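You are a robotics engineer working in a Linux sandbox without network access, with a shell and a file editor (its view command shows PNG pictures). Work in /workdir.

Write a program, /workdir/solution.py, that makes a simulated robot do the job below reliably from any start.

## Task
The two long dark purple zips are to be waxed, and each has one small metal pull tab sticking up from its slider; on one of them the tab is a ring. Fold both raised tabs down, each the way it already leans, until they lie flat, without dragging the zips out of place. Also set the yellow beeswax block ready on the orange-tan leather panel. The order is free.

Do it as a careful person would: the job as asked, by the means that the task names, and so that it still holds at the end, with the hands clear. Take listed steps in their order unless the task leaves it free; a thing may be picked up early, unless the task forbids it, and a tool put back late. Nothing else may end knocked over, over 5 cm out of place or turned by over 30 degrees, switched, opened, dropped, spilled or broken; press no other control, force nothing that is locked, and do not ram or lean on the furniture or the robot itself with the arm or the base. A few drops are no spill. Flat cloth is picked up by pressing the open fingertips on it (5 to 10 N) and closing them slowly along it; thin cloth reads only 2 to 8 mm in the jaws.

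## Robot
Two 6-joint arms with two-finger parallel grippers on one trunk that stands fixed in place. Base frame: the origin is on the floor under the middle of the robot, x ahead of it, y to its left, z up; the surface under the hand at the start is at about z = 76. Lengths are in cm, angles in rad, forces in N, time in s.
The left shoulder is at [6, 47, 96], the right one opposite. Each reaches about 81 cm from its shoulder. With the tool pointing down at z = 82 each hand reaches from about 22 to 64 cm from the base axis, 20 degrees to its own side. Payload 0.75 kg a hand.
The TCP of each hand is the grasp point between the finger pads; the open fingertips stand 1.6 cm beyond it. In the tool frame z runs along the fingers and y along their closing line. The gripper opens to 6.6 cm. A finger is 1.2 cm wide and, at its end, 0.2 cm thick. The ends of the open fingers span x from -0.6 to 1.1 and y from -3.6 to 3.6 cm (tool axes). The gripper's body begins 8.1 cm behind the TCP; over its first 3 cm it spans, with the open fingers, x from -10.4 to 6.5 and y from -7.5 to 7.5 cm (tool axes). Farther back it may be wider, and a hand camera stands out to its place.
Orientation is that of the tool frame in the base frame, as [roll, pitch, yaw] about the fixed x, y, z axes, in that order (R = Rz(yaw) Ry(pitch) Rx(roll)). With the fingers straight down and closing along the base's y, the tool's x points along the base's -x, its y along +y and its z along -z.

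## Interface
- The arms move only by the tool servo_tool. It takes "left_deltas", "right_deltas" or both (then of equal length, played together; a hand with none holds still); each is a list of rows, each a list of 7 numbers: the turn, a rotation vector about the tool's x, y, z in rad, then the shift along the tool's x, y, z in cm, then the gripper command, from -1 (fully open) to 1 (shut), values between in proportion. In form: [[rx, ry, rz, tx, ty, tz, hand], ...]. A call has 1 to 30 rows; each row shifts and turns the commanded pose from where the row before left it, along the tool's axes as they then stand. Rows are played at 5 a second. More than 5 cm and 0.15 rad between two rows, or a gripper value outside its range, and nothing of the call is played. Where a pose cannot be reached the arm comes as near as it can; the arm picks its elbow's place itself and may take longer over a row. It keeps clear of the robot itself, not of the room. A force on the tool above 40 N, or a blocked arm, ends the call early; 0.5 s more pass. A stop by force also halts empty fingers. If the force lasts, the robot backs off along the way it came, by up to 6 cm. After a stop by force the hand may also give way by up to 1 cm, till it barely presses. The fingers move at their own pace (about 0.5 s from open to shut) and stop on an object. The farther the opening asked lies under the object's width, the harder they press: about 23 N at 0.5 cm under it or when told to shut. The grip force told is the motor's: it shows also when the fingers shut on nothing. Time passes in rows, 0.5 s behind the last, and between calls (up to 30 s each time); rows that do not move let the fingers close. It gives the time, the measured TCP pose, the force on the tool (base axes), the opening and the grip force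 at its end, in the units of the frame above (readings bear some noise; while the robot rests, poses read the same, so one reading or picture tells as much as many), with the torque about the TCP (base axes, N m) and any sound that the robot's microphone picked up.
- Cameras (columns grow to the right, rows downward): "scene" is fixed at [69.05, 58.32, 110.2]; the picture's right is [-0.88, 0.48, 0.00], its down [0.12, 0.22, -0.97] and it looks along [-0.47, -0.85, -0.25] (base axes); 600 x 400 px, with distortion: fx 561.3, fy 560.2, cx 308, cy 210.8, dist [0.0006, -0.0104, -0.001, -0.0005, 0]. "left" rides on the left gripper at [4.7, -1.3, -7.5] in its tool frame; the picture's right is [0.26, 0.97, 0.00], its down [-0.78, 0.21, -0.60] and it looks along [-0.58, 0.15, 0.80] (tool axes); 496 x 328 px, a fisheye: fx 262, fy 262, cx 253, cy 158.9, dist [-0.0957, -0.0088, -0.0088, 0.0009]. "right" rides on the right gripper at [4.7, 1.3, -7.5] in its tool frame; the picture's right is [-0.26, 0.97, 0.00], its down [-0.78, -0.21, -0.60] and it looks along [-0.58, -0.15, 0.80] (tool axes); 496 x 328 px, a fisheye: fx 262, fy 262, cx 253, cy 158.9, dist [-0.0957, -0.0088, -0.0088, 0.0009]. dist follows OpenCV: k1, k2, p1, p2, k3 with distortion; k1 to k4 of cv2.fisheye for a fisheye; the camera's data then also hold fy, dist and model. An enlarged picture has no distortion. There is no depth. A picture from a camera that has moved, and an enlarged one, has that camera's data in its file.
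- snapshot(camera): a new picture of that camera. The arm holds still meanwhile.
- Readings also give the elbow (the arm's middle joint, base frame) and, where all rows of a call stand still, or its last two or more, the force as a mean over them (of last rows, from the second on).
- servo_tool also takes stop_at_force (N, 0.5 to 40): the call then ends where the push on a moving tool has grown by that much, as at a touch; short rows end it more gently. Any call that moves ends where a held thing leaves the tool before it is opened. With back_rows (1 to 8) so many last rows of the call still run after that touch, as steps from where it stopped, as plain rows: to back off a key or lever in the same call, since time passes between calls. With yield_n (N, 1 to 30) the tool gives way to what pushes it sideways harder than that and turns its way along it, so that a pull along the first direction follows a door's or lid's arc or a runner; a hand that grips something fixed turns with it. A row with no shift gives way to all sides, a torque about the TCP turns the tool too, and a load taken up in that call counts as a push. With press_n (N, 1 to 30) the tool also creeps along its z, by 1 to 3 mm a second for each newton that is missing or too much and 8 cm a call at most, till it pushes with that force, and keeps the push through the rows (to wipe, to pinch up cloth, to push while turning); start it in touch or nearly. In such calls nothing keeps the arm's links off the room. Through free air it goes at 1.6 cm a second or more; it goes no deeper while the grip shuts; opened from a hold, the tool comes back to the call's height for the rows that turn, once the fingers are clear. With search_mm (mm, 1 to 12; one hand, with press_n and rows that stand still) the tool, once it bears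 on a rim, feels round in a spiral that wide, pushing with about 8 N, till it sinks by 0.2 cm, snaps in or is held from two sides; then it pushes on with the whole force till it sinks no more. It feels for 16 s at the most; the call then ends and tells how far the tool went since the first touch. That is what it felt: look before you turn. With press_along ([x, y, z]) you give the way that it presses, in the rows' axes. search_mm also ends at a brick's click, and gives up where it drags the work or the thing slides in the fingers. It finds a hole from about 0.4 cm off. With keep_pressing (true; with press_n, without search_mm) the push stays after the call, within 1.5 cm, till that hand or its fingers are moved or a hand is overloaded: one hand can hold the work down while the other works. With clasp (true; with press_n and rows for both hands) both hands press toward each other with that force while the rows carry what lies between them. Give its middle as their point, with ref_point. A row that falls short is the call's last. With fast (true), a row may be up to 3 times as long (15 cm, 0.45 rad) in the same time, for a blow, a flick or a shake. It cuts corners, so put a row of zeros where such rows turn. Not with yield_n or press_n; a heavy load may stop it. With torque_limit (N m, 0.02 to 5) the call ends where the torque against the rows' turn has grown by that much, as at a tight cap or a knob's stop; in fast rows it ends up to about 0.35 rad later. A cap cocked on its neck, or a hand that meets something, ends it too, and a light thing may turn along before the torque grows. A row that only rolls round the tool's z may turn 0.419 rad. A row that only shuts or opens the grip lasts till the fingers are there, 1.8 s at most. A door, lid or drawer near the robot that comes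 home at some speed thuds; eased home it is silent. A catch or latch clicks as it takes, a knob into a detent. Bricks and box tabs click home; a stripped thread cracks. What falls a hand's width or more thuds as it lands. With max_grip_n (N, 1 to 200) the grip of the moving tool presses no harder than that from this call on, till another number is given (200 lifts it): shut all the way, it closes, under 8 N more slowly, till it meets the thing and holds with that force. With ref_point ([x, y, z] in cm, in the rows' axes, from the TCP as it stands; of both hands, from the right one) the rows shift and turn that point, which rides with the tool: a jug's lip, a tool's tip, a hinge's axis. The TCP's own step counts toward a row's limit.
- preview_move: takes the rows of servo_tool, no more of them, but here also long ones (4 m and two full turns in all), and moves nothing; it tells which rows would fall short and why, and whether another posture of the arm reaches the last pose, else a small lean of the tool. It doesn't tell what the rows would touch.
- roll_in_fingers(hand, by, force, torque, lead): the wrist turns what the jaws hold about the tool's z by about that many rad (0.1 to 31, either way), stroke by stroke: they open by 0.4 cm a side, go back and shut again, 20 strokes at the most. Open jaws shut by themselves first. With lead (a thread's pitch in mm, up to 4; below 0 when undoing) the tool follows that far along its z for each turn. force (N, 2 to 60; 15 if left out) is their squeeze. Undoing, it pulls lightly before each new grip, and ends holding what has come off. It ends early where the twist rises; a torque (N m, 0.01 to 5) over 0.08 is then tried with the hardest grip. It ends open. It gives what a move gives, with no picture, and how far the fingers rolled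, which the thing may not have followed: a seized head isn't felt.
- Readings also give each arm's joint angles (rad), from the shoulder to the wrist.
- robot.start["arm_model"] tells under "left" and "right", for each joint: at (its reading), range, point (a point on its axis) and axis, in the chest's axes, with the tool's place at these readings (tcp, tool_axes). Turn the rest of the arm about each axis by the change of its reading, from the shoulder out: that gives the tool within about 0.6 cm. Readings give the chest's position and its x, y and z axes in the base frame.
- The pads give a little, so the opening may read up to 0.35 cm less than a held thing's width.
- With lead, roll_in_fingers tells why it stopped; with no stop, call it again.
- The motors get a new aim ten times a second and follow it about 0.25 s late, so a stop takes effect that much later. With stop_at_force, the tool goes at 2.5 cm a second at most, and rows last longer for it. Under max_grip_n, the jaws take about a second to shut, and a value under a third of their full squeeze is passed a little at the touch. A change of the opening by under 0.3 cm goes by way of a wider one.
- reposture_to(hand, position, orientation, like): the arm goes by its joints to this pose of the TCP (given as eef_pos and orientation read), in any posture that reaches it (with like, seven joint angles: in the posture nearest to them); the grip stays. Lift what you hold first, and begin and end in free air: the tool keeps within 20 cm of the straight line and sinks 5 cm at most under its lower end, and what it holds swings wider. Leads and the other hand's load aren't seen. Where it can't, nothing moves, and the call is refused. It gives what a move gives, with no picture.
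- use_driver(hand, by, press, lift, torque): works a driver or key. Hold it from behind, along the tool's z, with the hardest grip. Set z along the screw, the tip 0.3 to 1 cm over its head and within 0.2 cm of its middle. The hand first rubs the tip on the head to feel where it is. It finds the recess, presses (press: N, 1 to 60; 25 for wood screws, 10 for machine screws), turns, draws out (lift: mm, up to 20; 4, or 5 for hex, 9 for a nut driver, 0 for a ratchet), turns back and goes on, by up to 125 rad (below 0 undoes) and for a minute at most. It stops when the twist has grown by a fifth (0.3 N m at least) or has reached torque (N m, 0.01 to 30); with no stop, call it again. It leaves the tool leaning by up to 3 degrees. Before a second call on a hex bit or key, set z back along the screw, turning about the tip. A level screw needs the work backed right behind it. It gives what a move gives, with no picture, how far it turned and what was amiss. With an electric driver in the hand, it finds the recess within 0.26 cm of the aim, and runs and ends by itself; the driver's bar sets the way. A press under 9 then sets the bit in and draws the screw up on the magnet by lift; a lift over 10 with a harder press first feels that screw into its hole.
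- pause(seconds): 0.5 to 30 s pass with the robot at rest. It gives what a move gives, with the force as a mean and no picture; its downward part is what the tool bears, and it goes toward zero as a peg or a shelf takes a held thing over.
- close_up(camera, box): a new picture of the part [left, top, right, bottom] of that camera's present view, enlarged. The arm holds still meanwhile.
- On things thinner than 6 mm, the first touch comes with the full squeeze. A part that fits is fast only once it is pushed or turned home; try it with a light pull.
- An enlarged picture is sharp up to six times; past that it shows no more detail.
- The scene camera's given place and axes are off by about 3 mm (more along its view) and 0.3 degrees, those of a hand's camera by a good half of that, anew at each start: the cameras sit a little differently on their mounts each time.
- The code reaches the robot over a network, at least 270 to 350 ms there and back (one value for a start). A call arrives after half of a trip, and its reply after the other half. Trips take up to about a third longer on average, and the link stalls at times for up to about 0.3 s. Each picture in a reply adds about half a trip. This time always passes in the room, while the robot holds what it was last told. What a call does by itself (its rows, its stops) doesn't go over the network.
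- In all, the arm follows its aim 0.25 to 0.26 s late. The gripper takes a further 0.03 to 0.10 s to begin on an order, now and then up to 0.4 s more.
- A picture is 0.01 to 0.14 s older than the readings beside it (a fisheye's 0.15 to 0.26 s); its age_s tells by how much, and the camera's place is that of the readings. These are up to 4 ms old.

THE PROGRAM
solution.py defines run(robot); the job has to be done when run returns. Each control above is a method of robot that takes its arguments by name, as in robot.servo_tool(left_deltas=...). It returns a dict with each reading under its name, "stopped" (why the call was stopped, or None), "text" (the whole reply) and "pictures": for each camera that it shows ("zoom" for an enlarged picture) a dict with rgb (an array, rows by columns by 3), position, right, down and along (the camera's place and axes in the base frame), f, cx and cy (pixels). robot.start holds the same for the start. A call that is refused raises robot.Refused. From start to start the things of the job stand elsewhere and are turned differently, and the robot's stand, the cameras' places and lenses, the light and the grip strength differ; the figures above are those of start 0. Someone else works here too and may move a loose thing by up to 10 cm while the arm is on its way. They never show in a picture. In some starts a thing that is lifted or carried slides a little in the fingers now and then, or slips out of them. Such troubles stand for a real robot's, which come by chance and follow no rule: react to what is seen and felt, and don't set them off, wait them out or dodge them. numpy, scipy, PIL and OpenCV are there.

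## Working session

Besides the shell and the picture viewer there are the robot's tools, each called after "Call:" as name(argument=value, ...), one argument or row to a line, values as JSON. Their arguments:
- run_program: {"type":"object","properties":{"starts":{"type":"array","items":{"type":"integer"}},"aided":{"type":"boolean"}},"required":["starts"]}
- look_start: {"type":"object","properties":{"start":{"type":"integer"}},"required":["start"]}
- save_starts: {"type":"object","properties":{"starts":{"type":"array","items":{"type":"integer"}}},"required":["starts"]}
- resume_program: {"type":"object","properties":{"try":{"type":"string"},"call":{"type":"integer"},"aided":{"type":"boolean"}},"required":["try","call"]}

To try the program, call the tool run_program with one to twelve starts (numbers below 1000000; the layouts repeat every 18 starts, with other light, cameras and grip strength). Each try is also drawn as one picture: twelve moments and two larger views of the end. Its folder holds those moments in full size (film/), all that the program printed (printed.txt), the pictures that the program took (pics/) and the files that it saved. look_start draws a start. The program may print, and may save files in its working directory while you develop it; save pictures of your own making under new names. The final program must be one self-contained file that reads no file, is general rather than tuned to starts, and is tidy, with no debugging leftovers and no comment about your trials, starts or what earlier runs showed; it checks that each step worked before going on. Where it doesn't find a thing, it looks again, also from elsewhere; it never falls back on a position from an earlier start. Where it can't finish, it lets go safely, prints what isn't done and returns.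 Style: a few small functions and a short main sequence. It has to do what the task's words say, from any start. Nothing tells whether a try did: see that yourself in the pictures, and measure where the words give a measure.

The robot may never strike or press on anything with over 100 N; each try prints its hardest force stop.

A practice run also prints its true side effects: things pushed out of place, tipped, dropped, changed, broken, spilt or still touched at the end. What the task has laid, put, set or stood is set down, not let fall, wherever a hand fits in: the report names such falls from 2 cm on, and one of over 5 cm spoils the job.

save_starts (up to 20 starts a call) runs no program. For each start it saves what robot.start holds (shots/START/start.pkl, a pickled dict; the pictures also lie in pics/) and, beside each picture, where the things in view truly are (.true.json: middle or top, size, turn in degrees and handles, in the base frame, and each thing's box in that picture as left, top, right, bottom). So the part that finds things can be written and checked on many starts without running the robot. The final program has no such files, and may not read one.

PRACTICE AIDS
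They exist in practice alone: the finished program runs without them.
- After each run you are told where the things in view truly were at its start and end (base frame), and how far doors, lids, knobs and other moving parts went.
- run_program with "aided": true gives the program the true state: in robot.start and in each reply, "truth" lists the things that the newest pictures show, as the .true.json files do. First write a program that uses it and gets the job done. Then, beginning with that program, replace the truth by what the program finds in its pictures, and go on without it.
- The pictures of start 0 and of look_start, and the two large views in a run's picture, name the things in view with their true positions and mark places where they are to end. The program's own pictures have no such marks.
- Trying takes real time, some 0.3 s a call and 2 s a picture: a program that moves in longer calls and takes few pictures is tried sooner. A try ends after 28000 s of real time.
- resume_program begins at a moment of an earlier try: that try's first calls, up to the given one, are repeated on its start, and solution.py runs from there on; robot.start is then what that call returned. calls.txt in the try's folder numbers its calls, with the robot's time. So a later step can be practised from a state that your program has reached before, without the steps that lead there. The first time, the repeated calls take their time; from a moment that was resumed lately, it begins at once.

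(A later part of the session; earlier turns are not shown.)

```bash
cd /workdir && sed -n 1,380p solution.py
```

```text
"""Fold the raised pull tabs of the two purple zips flat, and set the beeswax on the orange leather panel."""
import itertools
from collections import namedtuple

import cv2
import numpy as np
from scipy import ndimage as ndi
from scipy.optimize import least_squares
from scipy.spatial.transform import Rotation

AHEAD, LEFT, UP = np.eye(3)
TABLE = 76.0                    # height of the work surface
ZIP_TOP = TABLE + 0.5           # height of the zips' teeth, labels and tab hinges
TRAVEL = TABLE + 16.0           # TCP height that clears everything on the table
MIDDLE, SPAN = 50.0 * AHEAD, 36.0       # the square of the table that the arms can work on
TIP = 1.6                       # from the TCP to the fingertips
JAWS = 6.6                      # between the open fingertips
WRIST = 20.0                    # from the TCP back to the wrist
EASY, STRETCHED = 56.5, 58.5    # from the shoulder to the wrist: at work, and at the most
OPEN, SHUT = -1.0, 1.0

Place = namedtuple("Place", "centre axis")
Transfer = namedtuple("Transfer", "cost arm tilt source target")


class Trouble(Exception):
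    """A step that could not be done."""


def require(condition, otherwise):
    if not condition:
        raise Trouble(otherwise)


# ---------------------------------------------------------------- geometry

def unit(v):
    return v / np.linalg.norm(v, axis=-1, keepdims=True)


def level(v):
    return np.array([v[0], v[1], 0.0])


def turn(rotvec):
    return Rotation.from_rotvec(rotvec).as_matrix()


def leaning(heading, tilt):
    """The downward direction, tilted towards the heading."""
    return heading * np.sin(tilt) - UP * np.cos(tilt)


def tool_frame(z, heading):
    """Tool axes with the fingers along z and the hand camera looking towards the heading."""
    x = -unit(heading - z * (heading @ z))
    return np.column_stack([x, np.cross(z, x), z])


def between(first, last, step):
    """Poses along the straight way from the first to the last."""
    (p0, R0), (p1, R1) = first, last
    spin = Rotation.from_matrix(R0.T @ R1).as_rotvec()
    n = int(max(np.linalg.norm(p1 - p0) / step, np.linalg.norm(spin) / 0.11)) + 1
    return [(p0 + t * (p1 - p0), R0 @ turn(t * spin)) for t in np.arange(1, n + 1) / n]


def level_grid(centre, along, half, step, z):
    """A level square of points: rows follow `along`, columns go to its left."""
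    s = np.arange(-half, half, step)
    return level(centre) + z * UP + s[:, None, None] * along + s[:, None] * np.cross(UP, along)


# ---------------------------------------------------------------- pictures

def axes(view):
    return np.column_stack([view["right"], view["down"], view["along"]])


def in_frame(view, origin, R):
    return dict(view, position=(view["position"] - origin) @ R, **{k: view[k] @ R for k in ("right", "down", "along")})


def corrected(view, error):
    """A hand camera's view, with the error of the arm's readings (rotation vector, shift) put right."""
    R, tcp = turn(error[:3]), view["tcp"]
    return dict(view, position=tcp + R @ (view["position"] - tcp) + error[3:],
                **{k: R @ view[k] for k in ("right", "down", "along")})


def project(view, points):
    q = (points - view["position"]) @ axes(view)
    xy = q[..., :2] / np.maximum(q[..., 2:], 1e-3)
    if "dist" in view:
        r, k = np.linalg.norm(xy, axis=-1, keepdims=True) + 1e-9, view["dist"]
        if view["model"] == "fisheye":
            t = np.arctan(r)
            xy = xy * t / r * np.polyval([*k[::-1], 1.0], t * t)
        else:
            xy = xy * np.polyval([k[1], k[0], 1.0], np.minimum(r * r, 1.0))
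    return xy * [view["f"], view.get("fy", view["f"])] + [view["cx"], view["cy"]]


def sample(view, image, points):
    """What the image shows at a grid of points in space; NaN outside the picture."""
    uv = project(view, points).astype(np.float32).reshape(len(points), -1, 2)
    out = cv2.remap(image.astype(np.float32), uv, None, cv2.INTER_LINEAR, borderValue=[np.nan] * 4)
    return out.reshape(points.shape[:-1] + image.shape[2:])


def colours(view, grid):
    """The view's colours at the grid's points, taking the table for white; black outside the picture."""
    rgb = np.nan_to_num(sample(view, ndi.gaussian_filter(view["rgb"].astype(np.float32), (0.8, 0.8, 0)), grid))
    grey = rgb.min(-1)
    return rgb / np.maximum(np.median(rgb[grey >= 0.8 * np.percentile(grey, 97)], 0), 1)


# ---------------------------------------------------------------- arms

class Arm:
    """One arm. `aim` is its commanded pose as the motors read it; `pose` and `move` allow for their `error`."""

    def __init__(self, robot, hand):
        self.robot, self.hand, self.reply = robot, hand, robot.start
        self.shoulder = np.add(robot.start["chest position"], robot.start["arm_model"][hand]["point"][1])
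        self.error, self.grip, self.parked, self.overview = np.zeros(6), OPEN, False, None
        self.aim = self.read()
        self.camera = in_frame(robot.start["pictures"][hand], *self.aim)     # in tool axes
        self.fingertips = np.array([0.0, 0.0, TIP])                          # in tool axes

    def read(self):
        angles = self.reply[self.hand + "_orientation"]
        return np.array(self.reply[self.hand + "_eef_pos"]), Rotation.from_euler("xyz", angles).as_matrix()

    def pose(self):
        p, R = self.read()
        return p + self.error[3:], turn(self.error[:3]) @ R

    def tip(self):
        p, R = self.pose()
        return p + R @ self.fingertips

    def lead(self):
        """How far the command lies below the tool: a measure of its push."""
        return self.read()[0][2] - self.aim[0][2]

    def holds(self, thing):
        return self.grip == SHUT and abs(self.reply[self.hand + "_opening"] - thing.width) < 0.9

    def distance(self, point):
        return np.linalg.norm(level(point - self.shoulder))

    def outward(self, point):
        return unit(level(point - self.shoulder))

    def reaches(self, point, z):
        return np.linalg.norm(point - self.error[3:] - WRIST * z @ turn(self.error[:3]) - self.shoulder) < EASY

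    def upright(self, *points):
        """The steepest direction of the fingers with which the TCP reaches the points."""
        for tilt in np.radians(np.arange(46)):
            z = leaning(self.outward(points[0]), tilt)
            if all(self.reaches(p, z) for p in points):
                return z
        raise Trouble("a place is out of reach")

    def play(self, goal, rest=0):
        """Carry the commanded pose straight to the goal, never stretching the arm out."""
        rows, self.parked = [], False
        for p, R in between(self.aim, goal, 2.8):
            (p0, R0), wrist = self.aim, p - WRIST * R[:, 2] - self.shoulder
            self.aim = p - unit(wrist) * max(np.linalg.norm(wrist) - STRETCHED, 0), R
            rows.append([*Rotation.from_matrix(R0.T @ R).as_rotvec(), *(self.aim[0] - p0) @ R0, self.grip])
        rows = np.array(rows + [[0.0] * 6 + [self.grip]] * rest).tolist()
        for i in range(0, len(rows), 30):
            self.reply = self.robot.servo_tool(**{self.hand + "_deltas": rows[i:i + 30]})
            if self.reply["stopped"]:
                break
        if self.reply["stopped"] or np.linalg.norm(self.read()[0] - self.aim[0]) > 4.5:
            self.aim = self.read()
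            raise Trouble(f"the {self.hand} arm was stopped: {self.reply['stopped'] or 'it fell short'}")

    def move(self, p, R, rest=0):
        self.play((p - self.error[3:], turn(-self.error[:3]) @ R), rest)

    def nudge(self, shift):
        self.play((self.aim[0] + shift, self.aim[1]))

    def swing(self, lift):
        """Raise or lower the tool by the shoulder alone, so that no other joint slips and drags it sideways."""
        p, R = self.aim
        T = turn(np.cross(self.outward(p - WRIST * R[:, 2]), UP) * lift / self.distance(p))
        self.play((self.shoulder + T @ (p - self.shoulder), T @ R))

    def ease(self):
        """Take the push off the tool without lifting it."""
        self.swing(max(self.lead() - 0.3, 0.0))

    def set_grip(self, grip):
        self.grip = grip
        self.play(self.aim, rest=4)

    def come_down(self, p, R, over):
        """Arrive from above, so that joint friction does not leave the tool too low."""
        self.move(p + max(over, 3.0) * UP, R)
        self.move(p, R, rest=2)

    def unwind(self, p, R):
        """Go to the pose by the joints if the wrist has flipped over, since no straight move undoes that."""
        joints = self.hand + "_joint angles"
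        if abs(self.reply[joints][4]) > 2.0:
            angles = Rotation.from_matrix(R).as_euler("xyz").tolist()
            self.reply = self.robot.reposture_to(hand=self.hand, position=p.tolist(), orientation=angles,
                                                 like=list(self.robot.start[joints]))
            self.aim = self.read()

    def park(self):
        if not self.parked:
            home = self.shoulder + [22.0, -0.28 * self.shoulder[1], 8.0], tool_frame(-UP, AHEAD)
            if self.pose()[0][2] < TABLE + 5:
                self.swing(6.0)
            self.swing(max(TRAVEL - self.aim[0][2], 0.0))
            self.unwind(*home)
            self.grip = OPEN
            self.move(*home)
            self.parked = True

    def see(self):
        view = self.robot.snapshot(camera=self.hand)["pictures"][self.hand]
        return corrected(dict(view, tcp=self.read()[0]), self.error)

    def close_up(self, point, half):
        """An enlarged picture of the hand camera round the point, its pose as read."""
        (p, R), size = self.pose(), np.array(self.camera["rgb"].shape[1::-1])
        u, v = np.clip(project(self.camera, (point - p) @ R), half, size - half).astype(int).tolist()
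        view = self.robot.close_up(camera=self.hand, box=[u - half, v - half, u + half, v + half])["pictures"]["zoom"]
        return dict(view, hand=self.hand, tcp=self.read()[0])


def glide(arm, goal, way):
    """Bring the fingertips to the goal along a line, in short steps that make up for joint friction."""
    lag = 0.0
    for _ in range(60):
        rest = goal - arm.tip()
        ahead = rest @ way
        if ahead < 0.08 or (lag > 1.2 and ahead < 0.8):
            return
        require(arm.lead() < 2.8, "something is in the fingers' way")
        stride = min(ahead + 0.05, 0.3 if ahead < 3 else 0.5)
        arm.nudge(stride * way + 0.7 * (rest - ahead * way))
        lag = max(0.0, lag + stride - 2 * (ahead - (goal - arm.tip()) @ way))
    raise Trouble("the fingertips did not get to their goal")


def make_way(arms, working):
    for arm in arms:
        if arm is not working:
            arm.park()


def lookouts(robot, arms):
    """Pictures of the table: the fixed camera's, then the hands' from high above it."""
    yield robot.snapshot(camera="scene")["pictures"]["scene"]
    for y in (-6.0, 6.0, -20.0, 20.0):
        arm = min(arms, key=lambda a: a.distance(y * LEFT))
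        arm.move(np.array([30.0, y, TRAVEL + 10]), tool_frame(-UP, AHEAD), rest=2)
        view = arm.see()
        arm.park()
        yield view


# ---------------------------------------------------------------- true camera poses

def features(view, grid):
    """Upright SIFT features of the view laid flat on the grid: their places and descriptors."""
    flat = sample(view, view["rgb"].mean(2), grid)
    inside = ndi.binary_erosion(np.isfinite(flat), iterations=4).astype(np.uint8)
    grey = (255 * (np.nan_to_num(flat) / 255) ** 0.7).astype(np.uint8)
    sift = cv2.SIFT_create(contrastThreshold=0.015)
    keys = list({k.pt: k for k in sift.detect(grey, inside)}.values())
    require(len(keys) >= 10, "a picture of the zips shows too little")
    for k in keys:
        k.angle = 0
    keys, descriptors = sift.compute(grey, keys)
    places = grid[0, 0] + np.array([k.pt for k in keys]) @ [grid[0, 1] - grid[0, 0], grid[1, 0] - grid[0, 0]]
    return places, np.sqrt(descriptors / descriptors.sum(1, keepdims=True))


def matches(first, second, gate):
    """Places, in two flattened views, of the same features; at most `gate` apart."""
    cost = np.sqrt(np.maximum(2 - 2 * first[1] @ second[1].T, 0))
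    cost[np.linalg.norm(first[0][:, None] - second[0], axis=2) > gate] = 2
    j, (best, runner_up) = cost.argmin(1), np.sort(cost, 1)[:, :2].T
    good = (best < np.minimum(0.6, 0.85 * runner_up)) & (cost.argmin(0)[j] == np.arange(len(j)))
    p, q = first[0][good], second[0][j[good]]
    if len(p) >= 8:
        fits = cv2.estimateAffine2D(p[:, :2].copy(), q[:, :2].copy(), ransacReprojThreshold=0.45)[1].ravel() > 0
        if fits.sum() >= 8:
            return p[fits], q[fits]
    return p[:0], q[:0]


def misfit(errors, views, i, j, rays_i, rays_j, flatness):
    """How far matched rays miss each other, leave the zips' level, and stray from the readings."""
    errors = errors.reshape(-1, 6)
    moved = [corrected(v, e) for v, e in zip(views, errors)]
    places, frames = np.array([v["position"] for v in moved]), np.array([axes(v) for v in moved])
    u, w = np.einsum("nij,nj->ni", frames[i], rays_i), np.einsum("nij,nj->ni", frames[j], rays_j)
    normal, base = np.cross(u, w), places[j] - places[i]
    bu, bw = np.cross(base, u), np.cross(base, w)
    miss = (base * normal).sum(1) / np.sqrt((bu ** 2 + bw ** 2).sum(1)) / 0.001
    height = places[i, 2] + u[:, 2] * (bw * normal).sum(1) / (normal ** 2).sum(1) - ZIP_TOP
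    hands = np.array([v["hand"] for v in views])
    shared = np.array([errors[hands == h].mean(0) for h in hands])
    return np.r_[miss / (1 + miss ** 2 / 2) ** 0.35, 3 * np.tanh(height / 0.6) * np.sqrt(flatness / len(i)),
                 (shared / np.repeat([0.15, 0.8], 3)).ravel(), ((errors - shared) / np.repeat([0.015, 0.2], 3)).ravel()]


def align(views, zips):
    """The error of each view's pose, found by making all views of the zips agree."""
    grid, errors = level_grid(*zips, 8.0, 0.03, ZIP_TOP), np.zeros((len(views), 6))
    for gate, flatness in ((8.0, 300), (2.0, 10), (0.9, 10)):
        moved = [corrected(v, e) for v, e in zip(views, errors)]
        found = [features(v, grid) for v in moved]
        pairs = [(i, j, (p - moved[i]["position"]) @ axes(moved[i]), (q - moved[j]["position"]) @ axes(moved[j]))
                 for i, j in itertools.combinations(range(len(views)), 2)
                 for p, q in zip(*matches(found[i], found[j], gate))]
        require(len(pairs) >= 100, "the pictures of the zips do not fit together")
        i, j, rays_i, rays_j = map(np.array, zip(*pairs))
        scales = np.tile(np.repeat([0.05, 1.0], 3), len(views))
        errors = least_squares(misfit, errors.ravel(), x_scale=scales, ftol=1e-4,
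                               args=(views, i, j, unit(rays_i), unit(rays_j), flatness)).x.reshape(-1, 6)
    return errors


def find_fingertips(camera, pictures):
    """The point between the open fingers' ends in tool axes, measured since the camera's mounting is inexact."""
    grey, shifts, ends = np.mean([p["rgb"].mean(2) for p in pictures], 0), np.arange(-0.8, 0.8, 0.02), []
    for y in (-JAWS / 2, JAWS / 2):
        patch = np.array([[[x, y + s, TIP] for s in shifts] for x in np.linspace(-0.1, 0.5, 13)])
        slope = ndi.gaussian_filter1d(np.log(sample(camera, grey + 10, patch)).mean(0), 2, order=1)
        ends.append(y + shifts[np.argmin(slope * y)])
    ray = np.array([0.0, np.mean(ends), TIP]) - camera["position"]
    return camera["position"] + ray * np.clip(JAWS / np.ptp(ends), 0.95, 1.05)


def drift(arm, reference, point):
    """The level shift that brings what the hand camera now shows round the point onto the reference view."""
    grid, view = level_grid(point, AHEAD, 5.0, 0.03, ZIP_TOP), corrected(arm.close_up(point, 120), arm.error)
    seen, known = matches(features(view, grid), features(reference, grid), 1.5)
    return np.median(known - seen, 0) if len(seen) else np.zeros(3)


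# ---------------------------------------------------------------- pull tabs

def purpleness(rgb):
    """From 0 to 1: how much more purple each dark point is than the dark things as a whole."""
    top = rgb.max(-1)
    dark = (top > 0) & (top < 0.55) & (rgb.min(-1) > 0.6 * top)
    require(dark.any(), "no zips are in view")
    tinge = ((rgb[..., 0] + rgb[..., 2]) / 2 - rgb[..., 1]) / (top + 0.03)
    return np.clip((tinge - np.median(tinge[dark])) / 0.12, 0, 1) * dark * (rgb[..., 0] > rgb[..., 1])


def find_zips(view, step=0.25):
    """Roughly where the purple pair begins on the bare table, and the way it runs from there."""
    def strip(image, first, last):
        mean = ndi.uniform_filter(image.astype(float), (round((last - first) / step), round(9 / step)), mode="constant")
        return ndi.shift(mean, (-(first + last) / 2 / step, 0), order=0)

    along = AHEAD
    for radius in (np.inf, 8.0, 8.0):
        grid = level_grid(MIDDLE, along, SPAN, step, TABLE + 0.2)
        rgb = colours(view, grid)
        purple = purpleness(rgb)
        score = strip(purple, 0, 14) * strip(rgb.min(-1) > 0.55, -5, -1) ** 2
        end = grid.reshape(-1, 3)[score.argmax()]
        weight = ndi.gaussian_filter(purple, 2 / step) ** 2 * ndi.binary_erosion(rgb.any(-1), iterations=3)
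        weight *= np.linalg.norm(grid - end - 10 * along, axis=2) < radius
        slopes = np.reshape(np.gradient(np.sqrt(rgb.mean(-1))) * weight, (2, -1))
```

```bash
cd /workdir && sed -n 381,800p solution.py
```

```text
        along = np.linalg.eigh(slopes @ slopes.T)[1][:, 0] @ [along, np.cross(UP, along)]
        along *= np.copysign(1, along[0])
    require(score.max() > 0.1, "the purple zips are not in view")
    return Place(level(end) + 3.2 * along + ZIP_TOP * UP, along)


def thin_dark(views, grid, heights, step):
    """For points over the grid: how well all views show something dark there that is thin along the zips."""
    points = grid + heights[:, None, None, None] * UP
    tones = []
    for view in views:
        grey = ndi.gaussian_filter(view["rgb"].mean(2), 1.0)
        light = np.nanpercentile(sample(view, grey, grid), 80)
        tones.append(np.nan_to_num(sample(view, grey, points) / light, nan=0.2))
    root = np.sqrt(tones)
    groove = np.minimum(ndi.grey_closing(root, size=(1, 1, int(1.3 / step), 1)) - root, 0.4)
    return np.sqrt(groove).mean(0) ** 2 * np.clip((0.6 - np.sort(tones, 0)[-2]) / 0.25, 0, 1)


def raised_tabs(views, zips, step=0.06):
    """The two clearest plates that lean over the zips, if any: each one's hinge and the way it leans."""
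    grid, heights = level_grid(*zips, 7.0, step, ZIP_TOP)[:, ::2], np.arange(0.2, 2.0, step)
    volume = thin_dark(views, grid, heights, step)
    angles = np.radians(np.r_[20:81:2.5, 100:161:2.5])
    scores = np.array([np.mean([np.roll(volume[abs(heights - r * np.sin(t)).argmin()], -round(r * np.cos(t) / step), 0)
                                for r in np.arange(0.6, 1.85, step)], 0) for t in angles])
    scores = ndi.gaussian_filter(scores, (0, 0.7, 2.5)) - ndi.gaussian_filter(scores, (0, 6, 2.5))
    scores[:, abs((grid - zips.centre) @ zips.axis) > 5.0] = 0
    tabs = []
    while scores.max() > 0.023 and len(tabs) < 2:
        k, i, j = np.unravel_index(scores.argmax(), scores.shape)
        tabs.append(Place(grid[i, j], zips.axis * np.sign(np.cos(angles[k]))))
        scores[:, np.linalg.norm(grid - grid[i, j], axis=2) < 3.0] = 0
    return tabs


def side_views(arm, zips):
    """Three low pictures of the zips' ends from the arm's own side, and one from above."""
    centre, along = zips
    side = np.cross(UP, along)
    side *= np.sign(side[1] * arm.shoulder[1])
    spots = [level(centre) + 15.0 * (side * np.cos(t) - along * np.sin(t)) + (TABLE + 6) * UP
             for t in np.radians(np.arange(-30, 36, 5))]
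    spots = [p for p in spots if p[0] > 24 and arm.distance(p) < 68]
    require(len(spots) >= 3, "the zips' ends are out of reach")
    views, pictures = [], []
    for p in (spots[0], spots[len(spots) // 2], spots[-1]):
        arm.come_down(p, tool_frame(arm.upright(p), centre - p), over=0 if views else TRAVEL - p[2])
        views.append(arm.close_up(centre, 80))
        pictures.append(arm.see())
    p = level(centre) + side + (TABLE + 13) * UP
    p -= arm.outward(p) * max(arm.distance(p) - 66, 0)
    arm.come_down(p, tool_frame(arm.upright(p), -side), over=0)
    views.append(arm.close_up(centre, 100))
    arm.fingertips = find_fingertips(arm.camera, pictures + [arm.see()])
    arm.park()
    return views


def survey(arms, zips):
    """Look at the zips' ends from both sides, learn the arms' errors, and find the raised tabs."""
    views = [view for arm in arms for view in side_views(arm, zips)]
    errors = align(views, zips)
    views = [corrected(v, e) for v, e in zip(views, errors)]
    for arm in arms:
        arm.overview, arm.error = [(v, e) for v, e in zip(views, errors) if v["hand"] == arm.hand][-1]
    return raised_tabs(views, zips)


def press(arm):
    """Lower the tool until its command lies well below it: a push of a few newtons."""
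    enough = np.clip(arm.lead() + 0.7, 1.5, 2.0)
    for _ in range(20):
        if arm.lead() > enough - 0.1 or arm.tip()[2] < TABLE - 0.4:
            return
        arm.swing(-np.clip(enough - arm.lead() - 0.5, 0.3, 1.0))


def fold(arm, tab):
    """Push the tab over with the shut fingertips, slanting down the way it leans, and press it flat."""
    hinge, lean = tab
    goal, way, side = hinge + 0.9 * lean + 0.2 * UP, unit(0.7 * lean - UP), np.cross(UP, lean)
    start = goal - 8.0 * way
    z = arm.upright(goal + UP, start)
    arm.grip = SHUT
    arm.come_down(start - TIP * z, tool_frame(z, -side * np.sign(side[1] * arm.shoulder[1])), over=TRAVEL - start[2])
    glide(arm, goal - 3.5 * way, way)
    arm.error[3:] += drift(arm, arm.overview, hinge)
    glide(arm, goal, way)
    press(arm)
    arm.park()


def fold_tabs(robot, arms):
    """Fold what stands up, and look again, until two tabs have been folded and none is left standing."""
    folded = []
    for view in lookouts(robot, arms):
        try:
            zips = find_zips(view)
            for _ in range(4):
                if len(folded) >= 2:
                    zips = Place(np.mean(folded[:2], 0), zips.axis)
                tabs = survey(arms, zips)
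                if not tabs:
                    require(len(folded) >= 2, f"only {len(folded)} of the two tabs found")
                    return
                for tab in tabs:
                    fold(min(arms, key=lambda a: a.distance(tab.centre)), tab)
                    if all(np.linalg.norm(tab.centre - hinge) > 2.5 for hinge in folded):
                        folded.append(tab.centre)
        except Trouble as why:
            print(f"Looking again: {why}.")
            withdraw(arms)
    raise Trouble("both tabs were not seen to go down")


# ---------------------------------------------------------------- beeswax

def waxy(hue, saturation, value):
    """Yellow, or brown in the shade; several masks, since overexposure makes orange look yellow too."""
    vivid = (saturation > np.interp(value, (0.6, 0.95), (0.35, 0.12))) & (hue < 72) & (value > 0.12)
    return [vivid & (hue > np.interp(value, (0.55, 0.8), (28, least))) for least in (36, 45, 54)]


def orange(hue, saturation, value):
    return [(hue > 20) & (hue < 40) & (saturation > 0.48) & (value > 0.5)]


def warm(hue, saturation, value):
    """The orange of the panel, together with the wax and its shadow."""
    return [(hue > 15) & (hue < 72) & (saturation > 0.4)]


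Thing = namedtuple("Thing", "name length width heights colour")     # its outline is looked for at these heights
WAX = Thing("the beeswax", 6.0, 4.0, (0.1, 1.95), waxy)
PANEL = Thing("the orange panel", 13.0, 6.6, (0.2,), orange)


def locate(view, thing, near=MIDDLE, half=SPAN):
    """Where the view shows a patch of the thing's colour and size, or None."""
    step = half / 180
    grid = level_grid(near, AHEAD, half, step, TABLE)
    layers = [cv2.cvtColor(colours(view, grid + h * UP), cv2.COLOR_RGB2HSV) for h in thing.heights]
    masks, fits = [mask.all(0).astype(np.float32) for mask in thing.colour(*np.moveaxis(layers, -1, 0))], []
    around = level_grid(np.zeros(3), AHEAD, (round(0.6 * (thing.length + 2) / step) + 0.5) * step, step, 0) + step / 2
    for angle in np.radians(np.arange(0, 180, 3)):
        axis = turn(angle * UP) @ AHEAD
        outside = np.maximum(abs(around @ axis) - thing.length / 2, abs(around @ np.cross(UP, axis)) - thing.width / 2)
        inner, rim = np.clip(-outside / 0.4, 0, 1), np.clip(outside / 0.4, 0, 1) * (outside < 1.2)
        for mask in masks:
            score = cv2.filter2D(mask, -1, inner / inner.sum() - rim / rim.sum(), borderType=cv2.BORDER_CONSTANT)
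            fits.append((score.max(), Place(grid.reshape(-1, 3)[score.argmax()], axis)))
    score, place = max(fits, key=lambda fit: fit[0])
    return place if score > 0.78 else None


def search(robot, arms, thing):
    for view in lookouts(robot, arms):
        place = locate(view, thing)
        if place:
            return place
    raise Trouble(f"{thing.name} was not found")


def grasp_pose(place, tilt):
    """The TCP's pose with the fingertips on the long sides of the wax, just clear of the table."""
    z = leaning(place.axis, tilt)
    return level(place.centre) + (TABLE + 0.55 + np.sin(tilt)) * UP - TIP * z, tool_frame(z, place.axis)


def stance(arm, place, tilt, slack, facing):
    """The place, turned by as little as lets the arm reach it at that tilt (`slack` degrees at most), and the turn."""
    for angle in np.radians(sorted(range(-slack, slack + 1, 10), key=abs)):
        axis = turn(angle * UP) @ place.axis
        turned = Place(place.centre, axis * np.copysign(1, axis @ facing))
        p, R = grasp_pose(turned, tilt)
        if arm.reaches(p, R[:, 2]):
            return turned, abs(angle)
    return None, np.inf


def transfers(arm, wax, goal, slack):
    """The ways for one arm to take the wax level to the goal; upright, square and straight ones cost least."""
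    for tilt in np.radians(np.arange(0, 45, 4)):
        source, skew = stance(arm, wax, tilt, slack, arm.outward(wax.centre))
        if source:
            target, askew = stance(arm, goal, tilt, 90, arm.outward(goal.centre) + 0.3 * source.axis)
            if target:
                cost = tilt + 2 * skew + 0.5 * askew + arm.distance(goal.centre) / 1000
                yield Transfer(cost, arm, tilt, source, target)


def deliveries(arm, wax, panel, slack, nearer):
    """Transfers onto the panel, to a point of its centre line up to so much nearer than its middle."""
    shift = nearer * panel.axis * (panel.axis @ arm.outward(panel.centre))
    return transfers(arm, wax, Place(panel.centre - shift, panel.axis), slack)


def relays(arms, wax, panel, slack, nearer):
    """Transfers to a spot on the way from which the other arm can go on to the panel."""
    for (one, other), share in itertools.product((arms, arms[::-1]), (0.0, 0.25, 0.5)):
        spot = wax.centre + share * (panel.centre - wax.centre) - 2 * nearer * other.outward(wax.centre)
        for first in transfers(one, wax, Place(spot, other.outward(spot)), slack):
            for second in deliveries(other, first.target, panel, slack, nearer):
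                yield first._replace(cost=first.cost + second.cost)


def plan(arms, wax, panel):
    """The best next transfer; with a skew grip, or off the panel's middle, only if the arms' reach demands it."""
    for leeway in ((0, 0.0), (10, 0.0), (10, 3.0), (20, 3.0)):
        ways = [t for arm in arms for t in deliveries(arm, wax, panel, *leeway)]
        ways = ways or list(relays(arms, wax, panel, *leeway))
        if ways:
            return min(ways, key=lambda t: t.cost)
    raise Trouble("the beeswax or the panel is out of reach")


def inspect(arms, wax, panel):
    """Hover as for the grasp until the wax is seen where it was expected: its place, and that view."""
    for _ in range(4):
        _, arm, tilt, source, _ = plan(arms, wax, panel)
        make_way(arms, arm)
        p, R = grasp_pose(source, min(tilt, 0.35))
        arm.come_down(p + 10.0 * UP - (5.0 + 8.0 * np.sin(tilt)) * source.axis, R, over=4.0)
        view = arm.see()
        expected, wax = wax, locate(view, WAX, wax.centre, 14.0)
        require(wax, "the beeswax is not where it was")
        if np.linalg.norm(wax.centre - expected.centre) < 2.0 and abs(wax.axis @ expected.axis) > 0.95:
            return wax, view
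    raise Trouble("the beeswax does not stay in one place")


def carry(arm, p, R):
    """Take the tool to the pose at the height it has, making up for joint friction on the way."""
    lift = -arm.lead() * UP
    for p, R in between(arm.pose(), (p, R), 1.5):
        arm.move(p + lift, R)
        require(arm.holds(WAX), "the beeswax slipped out")
        lift += 0.8 * (p - arm.pose()[0]) * UP


def set_down(arm):
    """Lower what is held until it bears on something, ease the push, and open the fingers."""
    press(arm)
    arm.ease()
    arm.set_grip(OPEN)


def transfer(arms, step):
    """Pick the wax up, carry it low over the table, and set it down."""
    _, arm, tilt, source, target = step
    make_way(arms, arm)
    p, R = grasp_pose(source, tilt)
    arm.come_down(p + 5.0 * UP, R, over=5.0)
    glide(arm, p + TIP * R[:, 2], -UP)
    arm.ease()
    arm.set_grip(SHUT)
    require(arm.holds(WAX), "the fingers missed the beeswax")
    height = arm.pose()[0][2]
    for _ in range(10):
        if arm.pose()[0][2] < height + 2.7:
            arm.swing(0.8)
    p, R = grasp_pose(target, tilt)
    p[2] = height + 1.0
    carry(arm, p + 2.7 * UP, R)
    glide(arm, p + R @ arm.fingertips, -UP)
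    set_down(arm)
    arm.park()


def margin(wax, panel):
    """How far the wax's middle lies inside the panel's nearest edge."""
    offset = wax.centre - panel.centre
    return min(PANEL.length / 2 - abs(offset @ panel.axis), PANEL.width / 2 - abs(offset @ np.cross(UP, panel.axis)))


def set_wax(robot, arms):
    """Move the wax until it is seen to lie well on the panel."""
    wax = panel = None
    for attempt in range(8):
        try:
            panel = (locate(next(lookouts(robot, arms)), PANEL) or panel) if panel else search(robot, arms, PANEL)
            wax, view = inspect(arms, wax or search(robot, arms, WAX), panel)
            panel = locate(view, PANEL._replace(colour=warm), panel.centre, 11.0) or panel
            if margin(wax, panel) > (WAX.width / 2 if attempt < 4 else 1.0):
                return
            step = plan(arms, wax, panel)
            transfer(arms, step)
            wax = step.target
        except Trouble as why:
            print(f"Looking again: {why}.")
            withdraw(arms)
            wax = None
    raise Trouble("it was not seen to lie there")


# ---------------------------------------------------------------- the job

def withdraw(arms):
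    """Set down whatever is held, and take both hands clear of the table."""
    for arm in arms:
        for _ in range(3):
            try:
                if arm.grip == SHUT and arm.reply[arm.hand + "_opening"] > 1.0:
                    set_down(arm)
                arm.park()
                break
            except (Trouble, arm.robot.Refused) as why:
                print(f"Withdrawing: {why}.")


def run(robot):
    arms = [Arm(robot, "right"), Arm(robot, "left")]
    withdraw(arms)
    for job, step in (("folding the two tabs flat", fold_tabs), ("setting the beeswax on the panel", set_wax)):
        try:
            step(robot, arms)
            print(f"Done: {job}.")
        except (Trouble, robot.Refused) as why:
            print(f"NOT done: {job} ({why}).")
        withdraw(arms)
```

Call:
run_program(
  starts=[1020,1021,1022,1023,1024,1025],
  aided=false,
)

```text
start 1020: the program ran to its end; ended at 336 s after 209 calls; force stops 0; side effects: none; picture: runs/025_start1020/film.png
truly, at the start (base frame, cm): zip pull middle [36.9, 0.9, 77.2], turned to 60.0 degrees (shut 0.0, open 165.0); zip pull middle [32.0, 6.3, 77.3], turned to 60.0 degrees (shut 0.0, open 165.0); beeswax block middle [33.4, -13.2, 77.0], turned -106.0 degrees; stiff leather panel middle [41.9, -13.7, 76.1], turned -172.0 degrees; zip pull middle [35.0, 9.8, 76.5], turned to -0.0 degrees (shut 0.0, open 165.0); zip pull middle [30.5, 13.3, 76.7], turned to -0.0 degrees (shut 0.0, open 165.0); zip tape middle [34.4, 9.8, 76.3], turned to 0.4 degrees (shut 0.0, open 100.0); zip slider middle [31.8, 13.2, 76.4], slid to 0.0 (shut 0.0, open 31.7); zip tape middle [32.1, 13.3, 76.4], turned to 0.9 degrees (shut 0.0, open 100.0); zip slider middle [35.9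, 9.7, 76.2], slid to 0.0 (shut 0.0, open 38.2); zip pull middle [29.8, 8.3, 76.5], turned to -0.0 degrees (shut 0.0, open 165.0); zip slider middle [31.3, 8.2, 76.2], slid to 0.0 (shut 0.0, open 40.3); zip tape middle [33.3, 8.1, 76.1], turned to -0.0 degrees (shut 0.0, open 100.0); zip tape middle [34.0, 6.5, 76.3], turned to -0.0 degrees (shut 0.0, open 100.0); zip tape middle [38.0, 12.6, 76.2], turned to -0.4 degrees (shut 0.0, open 100.0); zip slider middle [32.6, 6.3, 76.2], slid to -0.0 (shut 0.0, open 36.4)
truly, at the end (base frame, cm): zip pull middle [37.4, 0.9, 76.5], turned to -0.0 degrees (shut 0.0, open 165.0); zip pull middle [31.5, 6.4, 76.5], turned to -0.0 degrees (shut 0.0, open 165.0); beeswax block middle [41.6, -13.6, 77.3], turned -82.0 degrees; stiff leather panel middle [41.9, -13.7, 76.1], turned -172.0 degrees; thread cone middle [35.3, 42.3, 80.8], turned 105.0 degrees; linen thread roll middle [35.4, 34.6, 77.9], turned -92.0 degrees; linen thread roll middle [35.3, 28.8, 77.7], turned -102.0 degrees; thread cone middle [43.0, 42.0, 80.8], turned -93.0 degrees; stiff leather panel middle [36.0, -26.5, 76.1], turned -94.0 degrees; printed needle cork middle [34.5, 23.9, 77.5], turned 64.0 degrees; sewing needle middle [39.2, 24.8, 78.5], turned 57.0 degrees; thread end middle [33.5, 27.3, 76.0]; clear cone sleeve middle [43.0, 42.0, 80.1], turned -93.0 degrees; sewing needle middle [39.6, 23.9, 78.7], turned 56.0 degrees; sewing needle middle [39.5, 24.2, 78.0], turned 56.0 degrees; felt dauber middle [44.0, -36.5, 78.7], turned -90.0 degrees
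truly, parts that move: zip pull turns from 0 (shut) to 165 (open) degrees: 60 at the start, -0 to 60 on the way, -0 at the end; zip pull turns from 0 (shut) to 165 (open) degrees: 60 at the start, -0.1 to 60 on the way, -0 at the end; zip pull turns from 0 (shut) to 165 (open) degrees: -0 at the start, -0 to -0 on the way, -0 at the end; zip pull turns from 0 (shut) to 165 (open) degrees: -0 at the start, -0 to -0 on the way, -0 at the end; zip tape turns from 0 (shut) to 100 (open) degrees: 0.4 at the start, 0.4 to 0.6 on the way, 0.4 at the end; zip slider slides from 0 (shut) to 317 (open) mm: 0 at the start, 0 to 0 on the way, 0 at the end; zip tape turns from 0 (shut) to 100 (open) degrees: 0.9 at the start, 0.8 to 0.9 on the way, 0.8 at the end; zip slider slides from 0 (shut) to 382 (open) mm: 0 at the start, 0 to 0 on the way, 0 at the end
Done: folding the two tabs flat.
Done: setting the beeswax on the panel.

start 1021: the program ran to its end; ended at 331 s after 214 calls; force stops 0; side effects: none; picture: runs/025_start1021/film.png
truly, at the start (base frame, cm): zip pull middle [36.9, -9.1, 77.2], turned to 60.0 degrees (shut 0.0, open 165.0); zip pull middle [32.0, -3.7, 77.3], turned to 60.0 degrees (shut 0.0, open 165.0); beeswax block middle [31.6, -20.4, 77.0], turned -164.0 degrees; stiff leather panel middle [46.8, -20.4, 76.1], turned -124.0 degrees; sewing needle middle [39.6, 13.9, 78.7], turned 56.0 degrees; sewing needle middle [39.4, 13.4, 78.1], turned 56.0 degrees; sewing needle middle [39.2, 14.8, 78.5], turned 57.0 degrees; sewing needle middle [38.9, 12.9, 77.9], turned 57.0 degrees; sewing needle middle [39.5, 14.2, 78.0], turned 56.0 degrees; printed needle cork middle [34.5, 13.9, 77.5], turned 64.0 degrees; sewing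 needle middle [39.0, 13.8, 77.4], turned 57.0 degrees; zip pull middle [31.2, 7.9, 76.5], turned to -0.0 degrees (shut 0.0, open 165.0); sewing needle middle [39.4, 15.2, 77.7], turned 57.0 degrees; zip tape middle [33.1, 7.7, 76.1], turned to 0.3 degrees (shut 0.0, open 100.0); zip slider middle [32.0, 7.8, 76.2], slid to 0.0 (shut 0.0, open 44.4); zip pull middle [30.5, 3.3, 76.7], turned to -0.0 degrees (shut 0.0, open 165.0)
truly, at the end (base frame, cm): zip pull middle [37.6, -9.0, 76.5], turned to -0.0 degrees (shut 0.0, open 165.0); zip pull middle [31.5, -3.6, 76.5], turned to -0.0 degrees (shut 0.0, open 165.0); beeswax block middle [46.5, -20.2, 77.3], turned 146.0 degrees; stiff leather panel middle [46.8, -20.4, 76.1], turned -124.0 degrees; thread cone middle [35.3, 32.3, 80.8], turned 105.0 degrees; thread cone middle [43.0, 32.0, 80.8], turned -93.0 degrees; clear cone sleeve middle [43.0, 32.0, 80.1], turned -93.0 degrees; linen thread roll middle [35.4, 24.6, 77.9], turned -92.0 degrees; stiff leather panel middle [36.0, -36.5, 76.1], turned -94.0 degrees; linen thread roll middle [35.3, 18.8, 77.7], turned -102.0 degrees; thread spool middle [43.2, 24.7, 77.7], turned -96.0 degrees; thread cone middle [50.6, 32.2, 80.8], turned -90.0 degrees; thread end middle [33.5, 17.3, 76.0]; felt dauber middle [44.0, -46.5, 78.7], turned -90.0 degrees; plain needle cork middle [41.7, 20.0, 77.4], turned 52.0 degrees; clear cone sleeve middle [50.6, 32.2, 80.1], turned -90.0 degrees
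truly, parts that move: zip pull turns from 0 (shut) to 165 (open) degrees: 60 at the start, -0.1 to 60 on the way, -0.1 at the end; zip pull turns from 0 (shut) to 165 (open) degrees: 60 at the start, -0 to 60 on the way, -0 at the end; zip pull turns from 0 (shut) to 165 (open) degrees: -0 at the start, -0 to -0 on the way, -0 at the end; zip tape turns from 0 (shut) to 100 (open) degrees: 0.3 at the start, 0.3 to 0.3 on the way, 0.3 at the end; zip slider slides from 0 (shut) to 444 (open) mm: 0 at the start, 0 to 0 on the way, 0 at the end; zip pull turns from 0 (shut) to 165 (open) degrees: -0 at the start, -0 to -0 on the way, -0 at the end; zip tape turns from 0 (shut) to 100 (open) degrees: 0 at the start, 0 to 0.6 on the way, 0.6 at the end; zip slider slides from 0 (shut) to 312 (open) mm: 0 at the start, 0 to 2.1 on the way, 2.1 at the end
Done: folding the two tabs flat.
Done: setting the beeswax on the panel.

start 1022: the program ran to its end; ended at 355 s after 212 calls; force stops 0; side effects: none; picture: runs/025_start1022/film.png
truly, at the start (base frame, cm): zip pull middle [58.5, 6.4, 77.2], turned to 60.0 degrees (shut 0.0, open 165.0); zip pull middle [58.9, 13.7, 77.3], turned to 60.0 degrees (shut 0.0, open 165.0); beeswax block middle [48.5, -11.4, 77.0], turned -36.0 degrees; stiff leather panel middle [61.3, -15.8, 76.1], turned -129.0 degrees; stiff leather panel middle [38.5, -12.4, 76.1], turned -139.0 degrees; felt dauber middle [37.1, -25.1, 78.7], turned -135.0 degrees; stiff leather panel middle [49.9, -23.7, 76.1], turned -130.0 degrees; nail brush middle [46.3, -34.3, 77.7], turned -45.0 degrees; zip pull middle [58.8, 16.6, 76.5], turned to -0.0 degrees (shut 0.0, open 165.0); zip tape middle [58.4, 11.0, 76.4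], turned to 0.0 degrees (shut 0.0, open 100.0); zip slider middle [59.3, 13.2, 76.2], slid to -0.0 (shut 0.0, open 36.4); zip tape middle [57.8, 7.1, 76.2], turned to 0.0 degrees (shut 0.0, open 100.0); zip slider middle [58.1, 6.9, 76.2], slid to 0.0 (shut 0.0, open 31.2); zip tape middle [60.5, 12.4, 76.3], turned to -0.0 degrees (shut 0.0, open 100.0); zip tape middle [61.1, 14.0, 76.1], turned to -0.0 degrees (shut 0.0, open 100.0); empty bobbin middle [60.1, -31.8, 76.6], turned -55.0 degrees
truly, at the end (base frame, cm): zip pull middle [58.9, 6.0, 76.5], turned to -0.0 degrees (shut 0.0, open 165.0); zip pull middle [58.6, 14.1, 76.5], turned to -0.0 degrees (shut 0.0, open 165.0); beeswax block middle [60.7, -15.8, 77.3], turned -9.0 degrees; stiff leather panel middle [61.3, -15.8, 76.1], turned -129.0 degrees; felt dauber middle [37.1, -25.1, 78.7], turned -135.0 degrees; nail brush middle [46.3, -34.3, 77.7], turned -45.0 degrees; stiff leather panel middle [38.5, -12.4, 76.1], turned -139.0 degrees; stiff leather panel middle [49.9, -23.7, 76.1], turned -130.0 degrees; empty bobbin middle [60.1, -31.8, 76.6], turned -55.0 degrees; zip pull middle [58.8, 16.6, 76.5], turned to -0.0 degrees (shut 0.0, open 165.0)
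truly, parts that move: zip pull turns from 0 (shut) to 165 (open) degrees: 60 at the start, -0 to 60 on the way, -0 at the end; zip pull turns from 0 (shut) to 165 (open) degrees: 60 at the start, -0 to 60 on the way, -0 at the end; zip pull turns from 0 (shut) to 165 (open) degrees: -0 at the start, -0 to -0 on the way, -0 at the end; zip tape turns from 0 (shut) to 100 (open) degrees: 0 at the start, 0 to 0.3 on the way, 0 at the end; zip slider slides from 0 (shut) to 364 (open) mm: -0 at the start, -0 to 0.1 on the way, -0 at the end; zip tape turns from 0 (shut) to 100 (open) degrees: 0 at the start, -0.3 to 0 on the way, 0 at the end; zip slider slides from 0 (shut) to 312 (open) mm: 0 at the start, 0 to 1.1 on the way, 1.1 at the end; zip tape turns from 0 (shut) to 100 (open) degrees: -0 at the start, -0 to 0.2 on the way, -0 at the end
Done: folding the two tabs flat.
Done: setting the beeswax on the panel.

start 1023: the program ran to its end; ended at 337 s after 208 calls; force stops 0; side effects: none; picture: runs/025_start1023/film.png
truly, at the start (base frame, cm): zip pull middle [36.9, -4.1, 77.2], turned to 60.0 degrees (shut 0.0, open 165.0); zip pull middle [32.0, 1.3, 77.3], turned to 60.0 degrees (shut 0.0, open 165.0); beeswax block middle [41.4, -14.9, 77.0], turned -132.0 degrees; stiff leather panel middle [53.4, -17.3, 76.1], turned 113.0 degrees; zip pull middle [35.0, 4.8, 76.5], turned to -0.0 degrees (shut 0.0, open 165.0); zip tape middle [34.4, 4.8, 76.3], turned to 0.4 degrees (shut 0.0, open 100.0); zip pull middle [30.5, 8.3, 76.7], turned to -0.0 degrees (shut 0.0, open 165.0); zip tape middle [32.1, 8.3, 76.4], turned to 0.9 degrees (shut 0.0, open 100.0); zip slider middle [31.8, 8.2, 76.4], slid to 0.0 (shut 0.0, open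 31.7); zip slider middle [35.9, 4.7, 76.2], slid to 0.0 (shut 0.0, open 38.2); zip tape middle [38.0, 7.6, 76.2], turned to -0.4 degrees (shut 0.0, open 100.0); zip tape middle [33.3, 3.1, 76.1], turned to -0.0 degrees (shut 0.0, open 100.0); zip tape middle [34.0, 1.5, 76.3], turned to -0.0 degrees (shut 0.0, open 100.0); zip slider middle [31.3, 3.2, 76.2], slid to 0.0 (shut 0.0, open 40.3); zip pull middle [29.8, 3.3, 76.5], turned to -0.0 degrees (shut 0.0, open 165.0); zip slider middle [32.6, 1.3, 76.2], slid to -0.0 (shut 0.0, open 36.4)
truly, at the end (base frame, cm): zip pull middle [37.6, -4.1, 76.5], turned to -0.0 degrees (shut 0.0, open 165.0); zip pull middle [31.5, 1.4, 76.5], turned to -0.0 degrees (shut 0.0, open 165.0); beeswax block middle [53.2, -17.2, 77.3], turned -156.0 degrees; stiff leather panel middle [53.4, -17.3, 76.1], turned 113.0 degrees; thread cone middle [35.3, 37.3, 80.8], turned 105.0 degrees; linen thread roll middle [35.4, 29.5, 77.9], turned -92.0 degrees; thread cone middle [43.0, 37.0, 80.8], turned -93.0 degrees; clear cone sleeve middle [43.0, 37.0, 80.1], turned -93.0 degrees; stiff leather panel middle [36.0, -31.5, 76.1], turned -94.0 degrees; linen thread roll middle [35.3, 23.8, 77.7], turned -102.0 degrees; thread end middle [33.5, 22.3, 76.0]; thread spool middle [43.2, 29.7, 77.7], turned -96.0 degrees; printed needle cork middle [34.5, 18.9, 77.5], turned 64.0 degrees; sewing needle middle [39.2, 19.8, 78.5], turned 57.0 degrees; plain needle cork middle [41.7, 25.0, 77.4], turned 52.0 degrees; felt dauber middle [44.0, -41.5, 78.7], turned -90.0 degrees
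truly, parts that move: zip pull turns from 0 (shut) to 165 (open) degrees: 60 at the start, -0.1 to 60 on the way, -0.1 at the end; zip pull turns from 0 (shut) to 165 (open) degrees: 60 at the start, -0.1 to 60 on the way, -0.1 at the end; zip pull turns from 0 (shut) to 165 (open) degrees: -0 at the start, -0 to -0 on the way, -0 at the end; zip tape turns from 0 (shut) to 100 (open) degrees: 0.4 at the start, 0.3 to 0.6 on the way, 0.3 at the end; zip pull turns from 0 (shut) to 165 (open) degrees: -0 at the start, -0 to -0 on the way, -0 at the end; zip tape turns from 0 (shut) to 100 (open) degrees: 0.9 at the start, 0.8 to 0.9 on the way, 0.8 at the end; zip slider slides from 0 (shut) to 317 (open) mm: 0 at the start, 0 to 0 on the way, 0 at the end; zip slider slides from 0 (shut) to 382 (open) mm: 0 at the start, 0 to 0 on the way, 0 at the end
Done: folding the two tabs flat.
Done: setting the beeswax on the panel.

start 1024: the program ran to its end; ended at 340 s after 220 calls; force stops 0; side effects: none; picture: runs/025_start1024/film.png
truly, at the start (base frame, cm): zip pull middle [58.5, 6.4, 77.2], turned to 60.0 degrees (shut 0.0, open 165.0); zip pull middle [58.9, 13.7, 77.3], turned to 60.0 degrees (shut 0.0, open 165.0); beeswax block middle [43.2, -2.2, 77.0], turned -80.0 degrees; stiff leather panel middle [58.7, -19.5, 76.1], turned 48.0 degrees; stiff leather panel middle [38.5, -12.4, 76.1], turned -139.0 degrees; felt dauber middle [37.1, -25.1, 78.7], turned -135.0 degrees; stiff leather panel middle [49.9, -23.7, 76.1], turned -130.0 degrees; nail brush middle [46.3, -34.3, 77.7], turned -45.0 degrees; empty bobbin middle [60.1, -31.8, 76.6], turned -55.0 degrees; zip pull middle [58.8, 16.6, 76.5], turned to -0.0 degrees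 (shut 0.0, open 165.0); zip tape middle [57.8, 7.0, 76.2], turned to 0.0 degrees (shut 0.0, open 100.0); zip slider middle [58.1, 6.9, 76.2], slid to 0.0 (shut 0.0, open 31.2); zip tape middle [58.4, 10.9, 76.4], turned to 0.0 degrees (shut 0.0, open 100.0); zip tape middle [61.9, 2.6, 76.1], turned to 0.0 degrees (shut 0.0, open 100.0); empty bobbin middle [63.6, -28.3, 76.6], turned -95.0 degrees; zip slider middle [59.4, 13.2, 76.2], slid to -0.0 (shut 0.0, open 36.4)
truly, at the end (base frame, cm): zip pull middle [58.9, 6.0, 76.5], turned to -0.0 degrees (shut 0.0, open 165.0); zip pull middle [58.7, 14.0, 76.5], turned to -0.0 degrees (shut 0.0, open 165.0); beeswax block middle [58.2, -18.8, 77.3], turned 148.0 degrees; stiff leather panel middle [58.7, -19.5, 76.1], turned 48.0 degrees; felt dauber middle [37.1, -25.1, 78.7], turned -135.0 degrees; nail brush middle [46.3, -34.3, 77.7], turned -45.0 degrees; stiff leather panel middle [49.9, -23.7, 76.1], turned -130.0 degrees; stiff leather panel middle [38.5, -12.4, 76.1], turned -139.0 degrees; empty bobbin middle [60.1, -31.8, 76.6], turned -55.0 degrees; empty bobbin middle [63.6, -28.3, 76.6], turned -95.0 degrees
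truly, parts that move: zip pull turns from 0 (shut) to 165 (open) degrees: 60 at the start, -0 to 60 on the way, -0 at the end; zip pull turns from 0 (shut) to 165 (open) degrees: 60 at the start, -0 to 60 on the way, -0 at the end; zip pull turns from 0 (shut) to 165 (open) degrees: -0 at the start, -0 to -0 on the way, -0 at the end; zip tape turns from 0 (shut) to 100 (open) degrees: 0 at the start, -0.4 to 0 on the way, 0 at the end; zip slider slides from 0 (shut) to 312 (open) mm: 0 at the start, 0 to 1.1 on the way, 1.1 at the end; zip tape turns from 0 (shut) to 100 (open) degrees: 0 at the start, 0 to 0 on the way, 0 at the end; zip tape turns from 0 (shut) to 100 (open) degrees: 0 at the start, 0 to 0.2 on the way, 0 at the end; zip slider slides from 0 (shut) to 364 (open) mm: -0 at the start, -0 to 0.9 on the way, 0.8 at the end
Done: folding the two tabs flat.
Done: setting the beeswax on the panel.

start 1025: the program ran to its end; ended at 338 s after 211 calls; force stops 0; side effects: none; picture: runs/025_start1025/film.png
truly, at the start (base frame, cm): zip pull middle [41.9, -4.1, 77.2], turned to 60.0 degrees (shut 0.0, open 165.0); zip pull middle [37.0, 1.3, 77.3], turned to 60.0 degrees (shut 0.0, open 165.0); beeswax block middle [35.4, -14.2, 77.0], turned 28.0 degrees; stiff leather panel middle [50.2, -15.4, 76.1], turned -65.0 degrees; stiff leather panel middle [41.0, -31.5, 76.1], turned -94.0 degrees; zip tape middle [40.9, -4.2, 76.2], turned to 0.0 degrees (shut 0.0, open 100.0); zip slider middle [41.2, -4.1, 76.2], slid to 0.0 (shut 0.0, open 31.2); zip pull middle [35.5, 8.3, 76.7], turned to -0.0 degrees (shut 0.0, open 165.0); zip tape middle [38.6, -0.9, 76.4], turned to 0.0 degrees (shut 0.0, open 100.0); zip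 tape middle [46.9, -4.5, 76.1], turned to 0.0 degrees (shut 0.0, open 100.0); zip pull middle [34.8, 3.3, 76.5], turned to -0.0 degrees (shut 0.0, open 165.0); zip slider middle [36.8, 8.2, 76.4], slid to 0.0 (shut 0.0, open 31.7); zip pull middle [36.2, 12.9, 76.5], turned to -0.0 degrees (shut 0.0, open 165.0); zip tape middle [37.1, 8.3, 76.4], turned to 0.9 degrees (shut 0.0, open 100.0); zip pull middle [35.5, 16.0, 76.5], turned to -0.0 degrees (shut 0.0, open 165.0); zip slider middle [37.0, 12.8, 76.2], slid to 0.0 (shut 0.0, open 44.4)
truly, at the end (base frame, cm): zip pull middle [42.5, -4.1, 76.5], turned to -0.0 degrees (shut 0.0, open 165.0); zip pull middle [36.6, 1.4, 76.5], turned to -0.0 degrees (shut 0.0, open 165.0); beeswax block middle [49.9, -15.7, 77.3], turned 28.0 degrees; stiff leather panel middle [50.2, -15.4, 76.1], turned -65.0 degrees; thread cone middle [40.3, 37.3, 80.8], turned 105.0 degrees; linen thread roll middle [40.4, 29.5, 77.9], turned -92.0 degrees; stiff leather panel middle [41.0, -31.5, 76.1], turned -94.0 degrees; thread cone middle [48.0, 37.0, 80.8], turned -93.0 degrees; linen thread roll middle [40.3, 23.8, 77.7], turned -102.0 degrees; thread end middle [38.5, 22.3, 76.0]; printed needle cork middle [39.5, 18.9, 77.5], turned 64.0 degrees; sewing needle middle [44.2, 19.8, 78.5], turned 57.0 degrees; thread spool middle [48.2, 29.7, 77.7], turned -96.0 degrees; felt dauber middle [49.0, -41.5, 78.7], turned -90.0 degrees; plain needle cork middle [46.7, 25.0, 77.4], turned 52.0 degrees; zip pull middle [35.5, 16.0, 76.5], turned to -0.0 degrees (shut 0.0, open 165.0)
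truly, parts that move: zip pull turns from 0 (shut) to 165 (open) degrees: 60 at the start, -0.1 to 60 on the way, -0.1 at the end; zip pull turns from 0 (shut) to 165 (open) degrees: 60 at the start, -0 to 60 on the way, -0 at the end; zip tape turns from 0 (shut) to 100 (open) degrees: 0 at the start, -0.5 to 0 on the way, 0 at the end; zip slider slides from 0 (shut) to 312 (open) mm: 0 at the start, 0 to 1.9 on the way, 1.9 at the end; zip pull turns from 0 (shut) to 165 (open) degrees: -0 at the start, -0 to -0 on the way, -0 at the end; zip tape turns from 0 (shut) to 100 (open) degrees: 0 at the start, -0.1 to 0.2 on the way, -0.1 at the end; zip tape turns from 0 (shut) to 100 (open) degrees: 0 at the start, 0 to 0.3 on the way, 0 at the end; zip pull turns from 0 (shut) to 165 (open) degrees: -0 at the start, -0 to -0 on the way, -0 at the end
Done: folding the two tabs flat.
Done: setting the beeswax on the panel.
```

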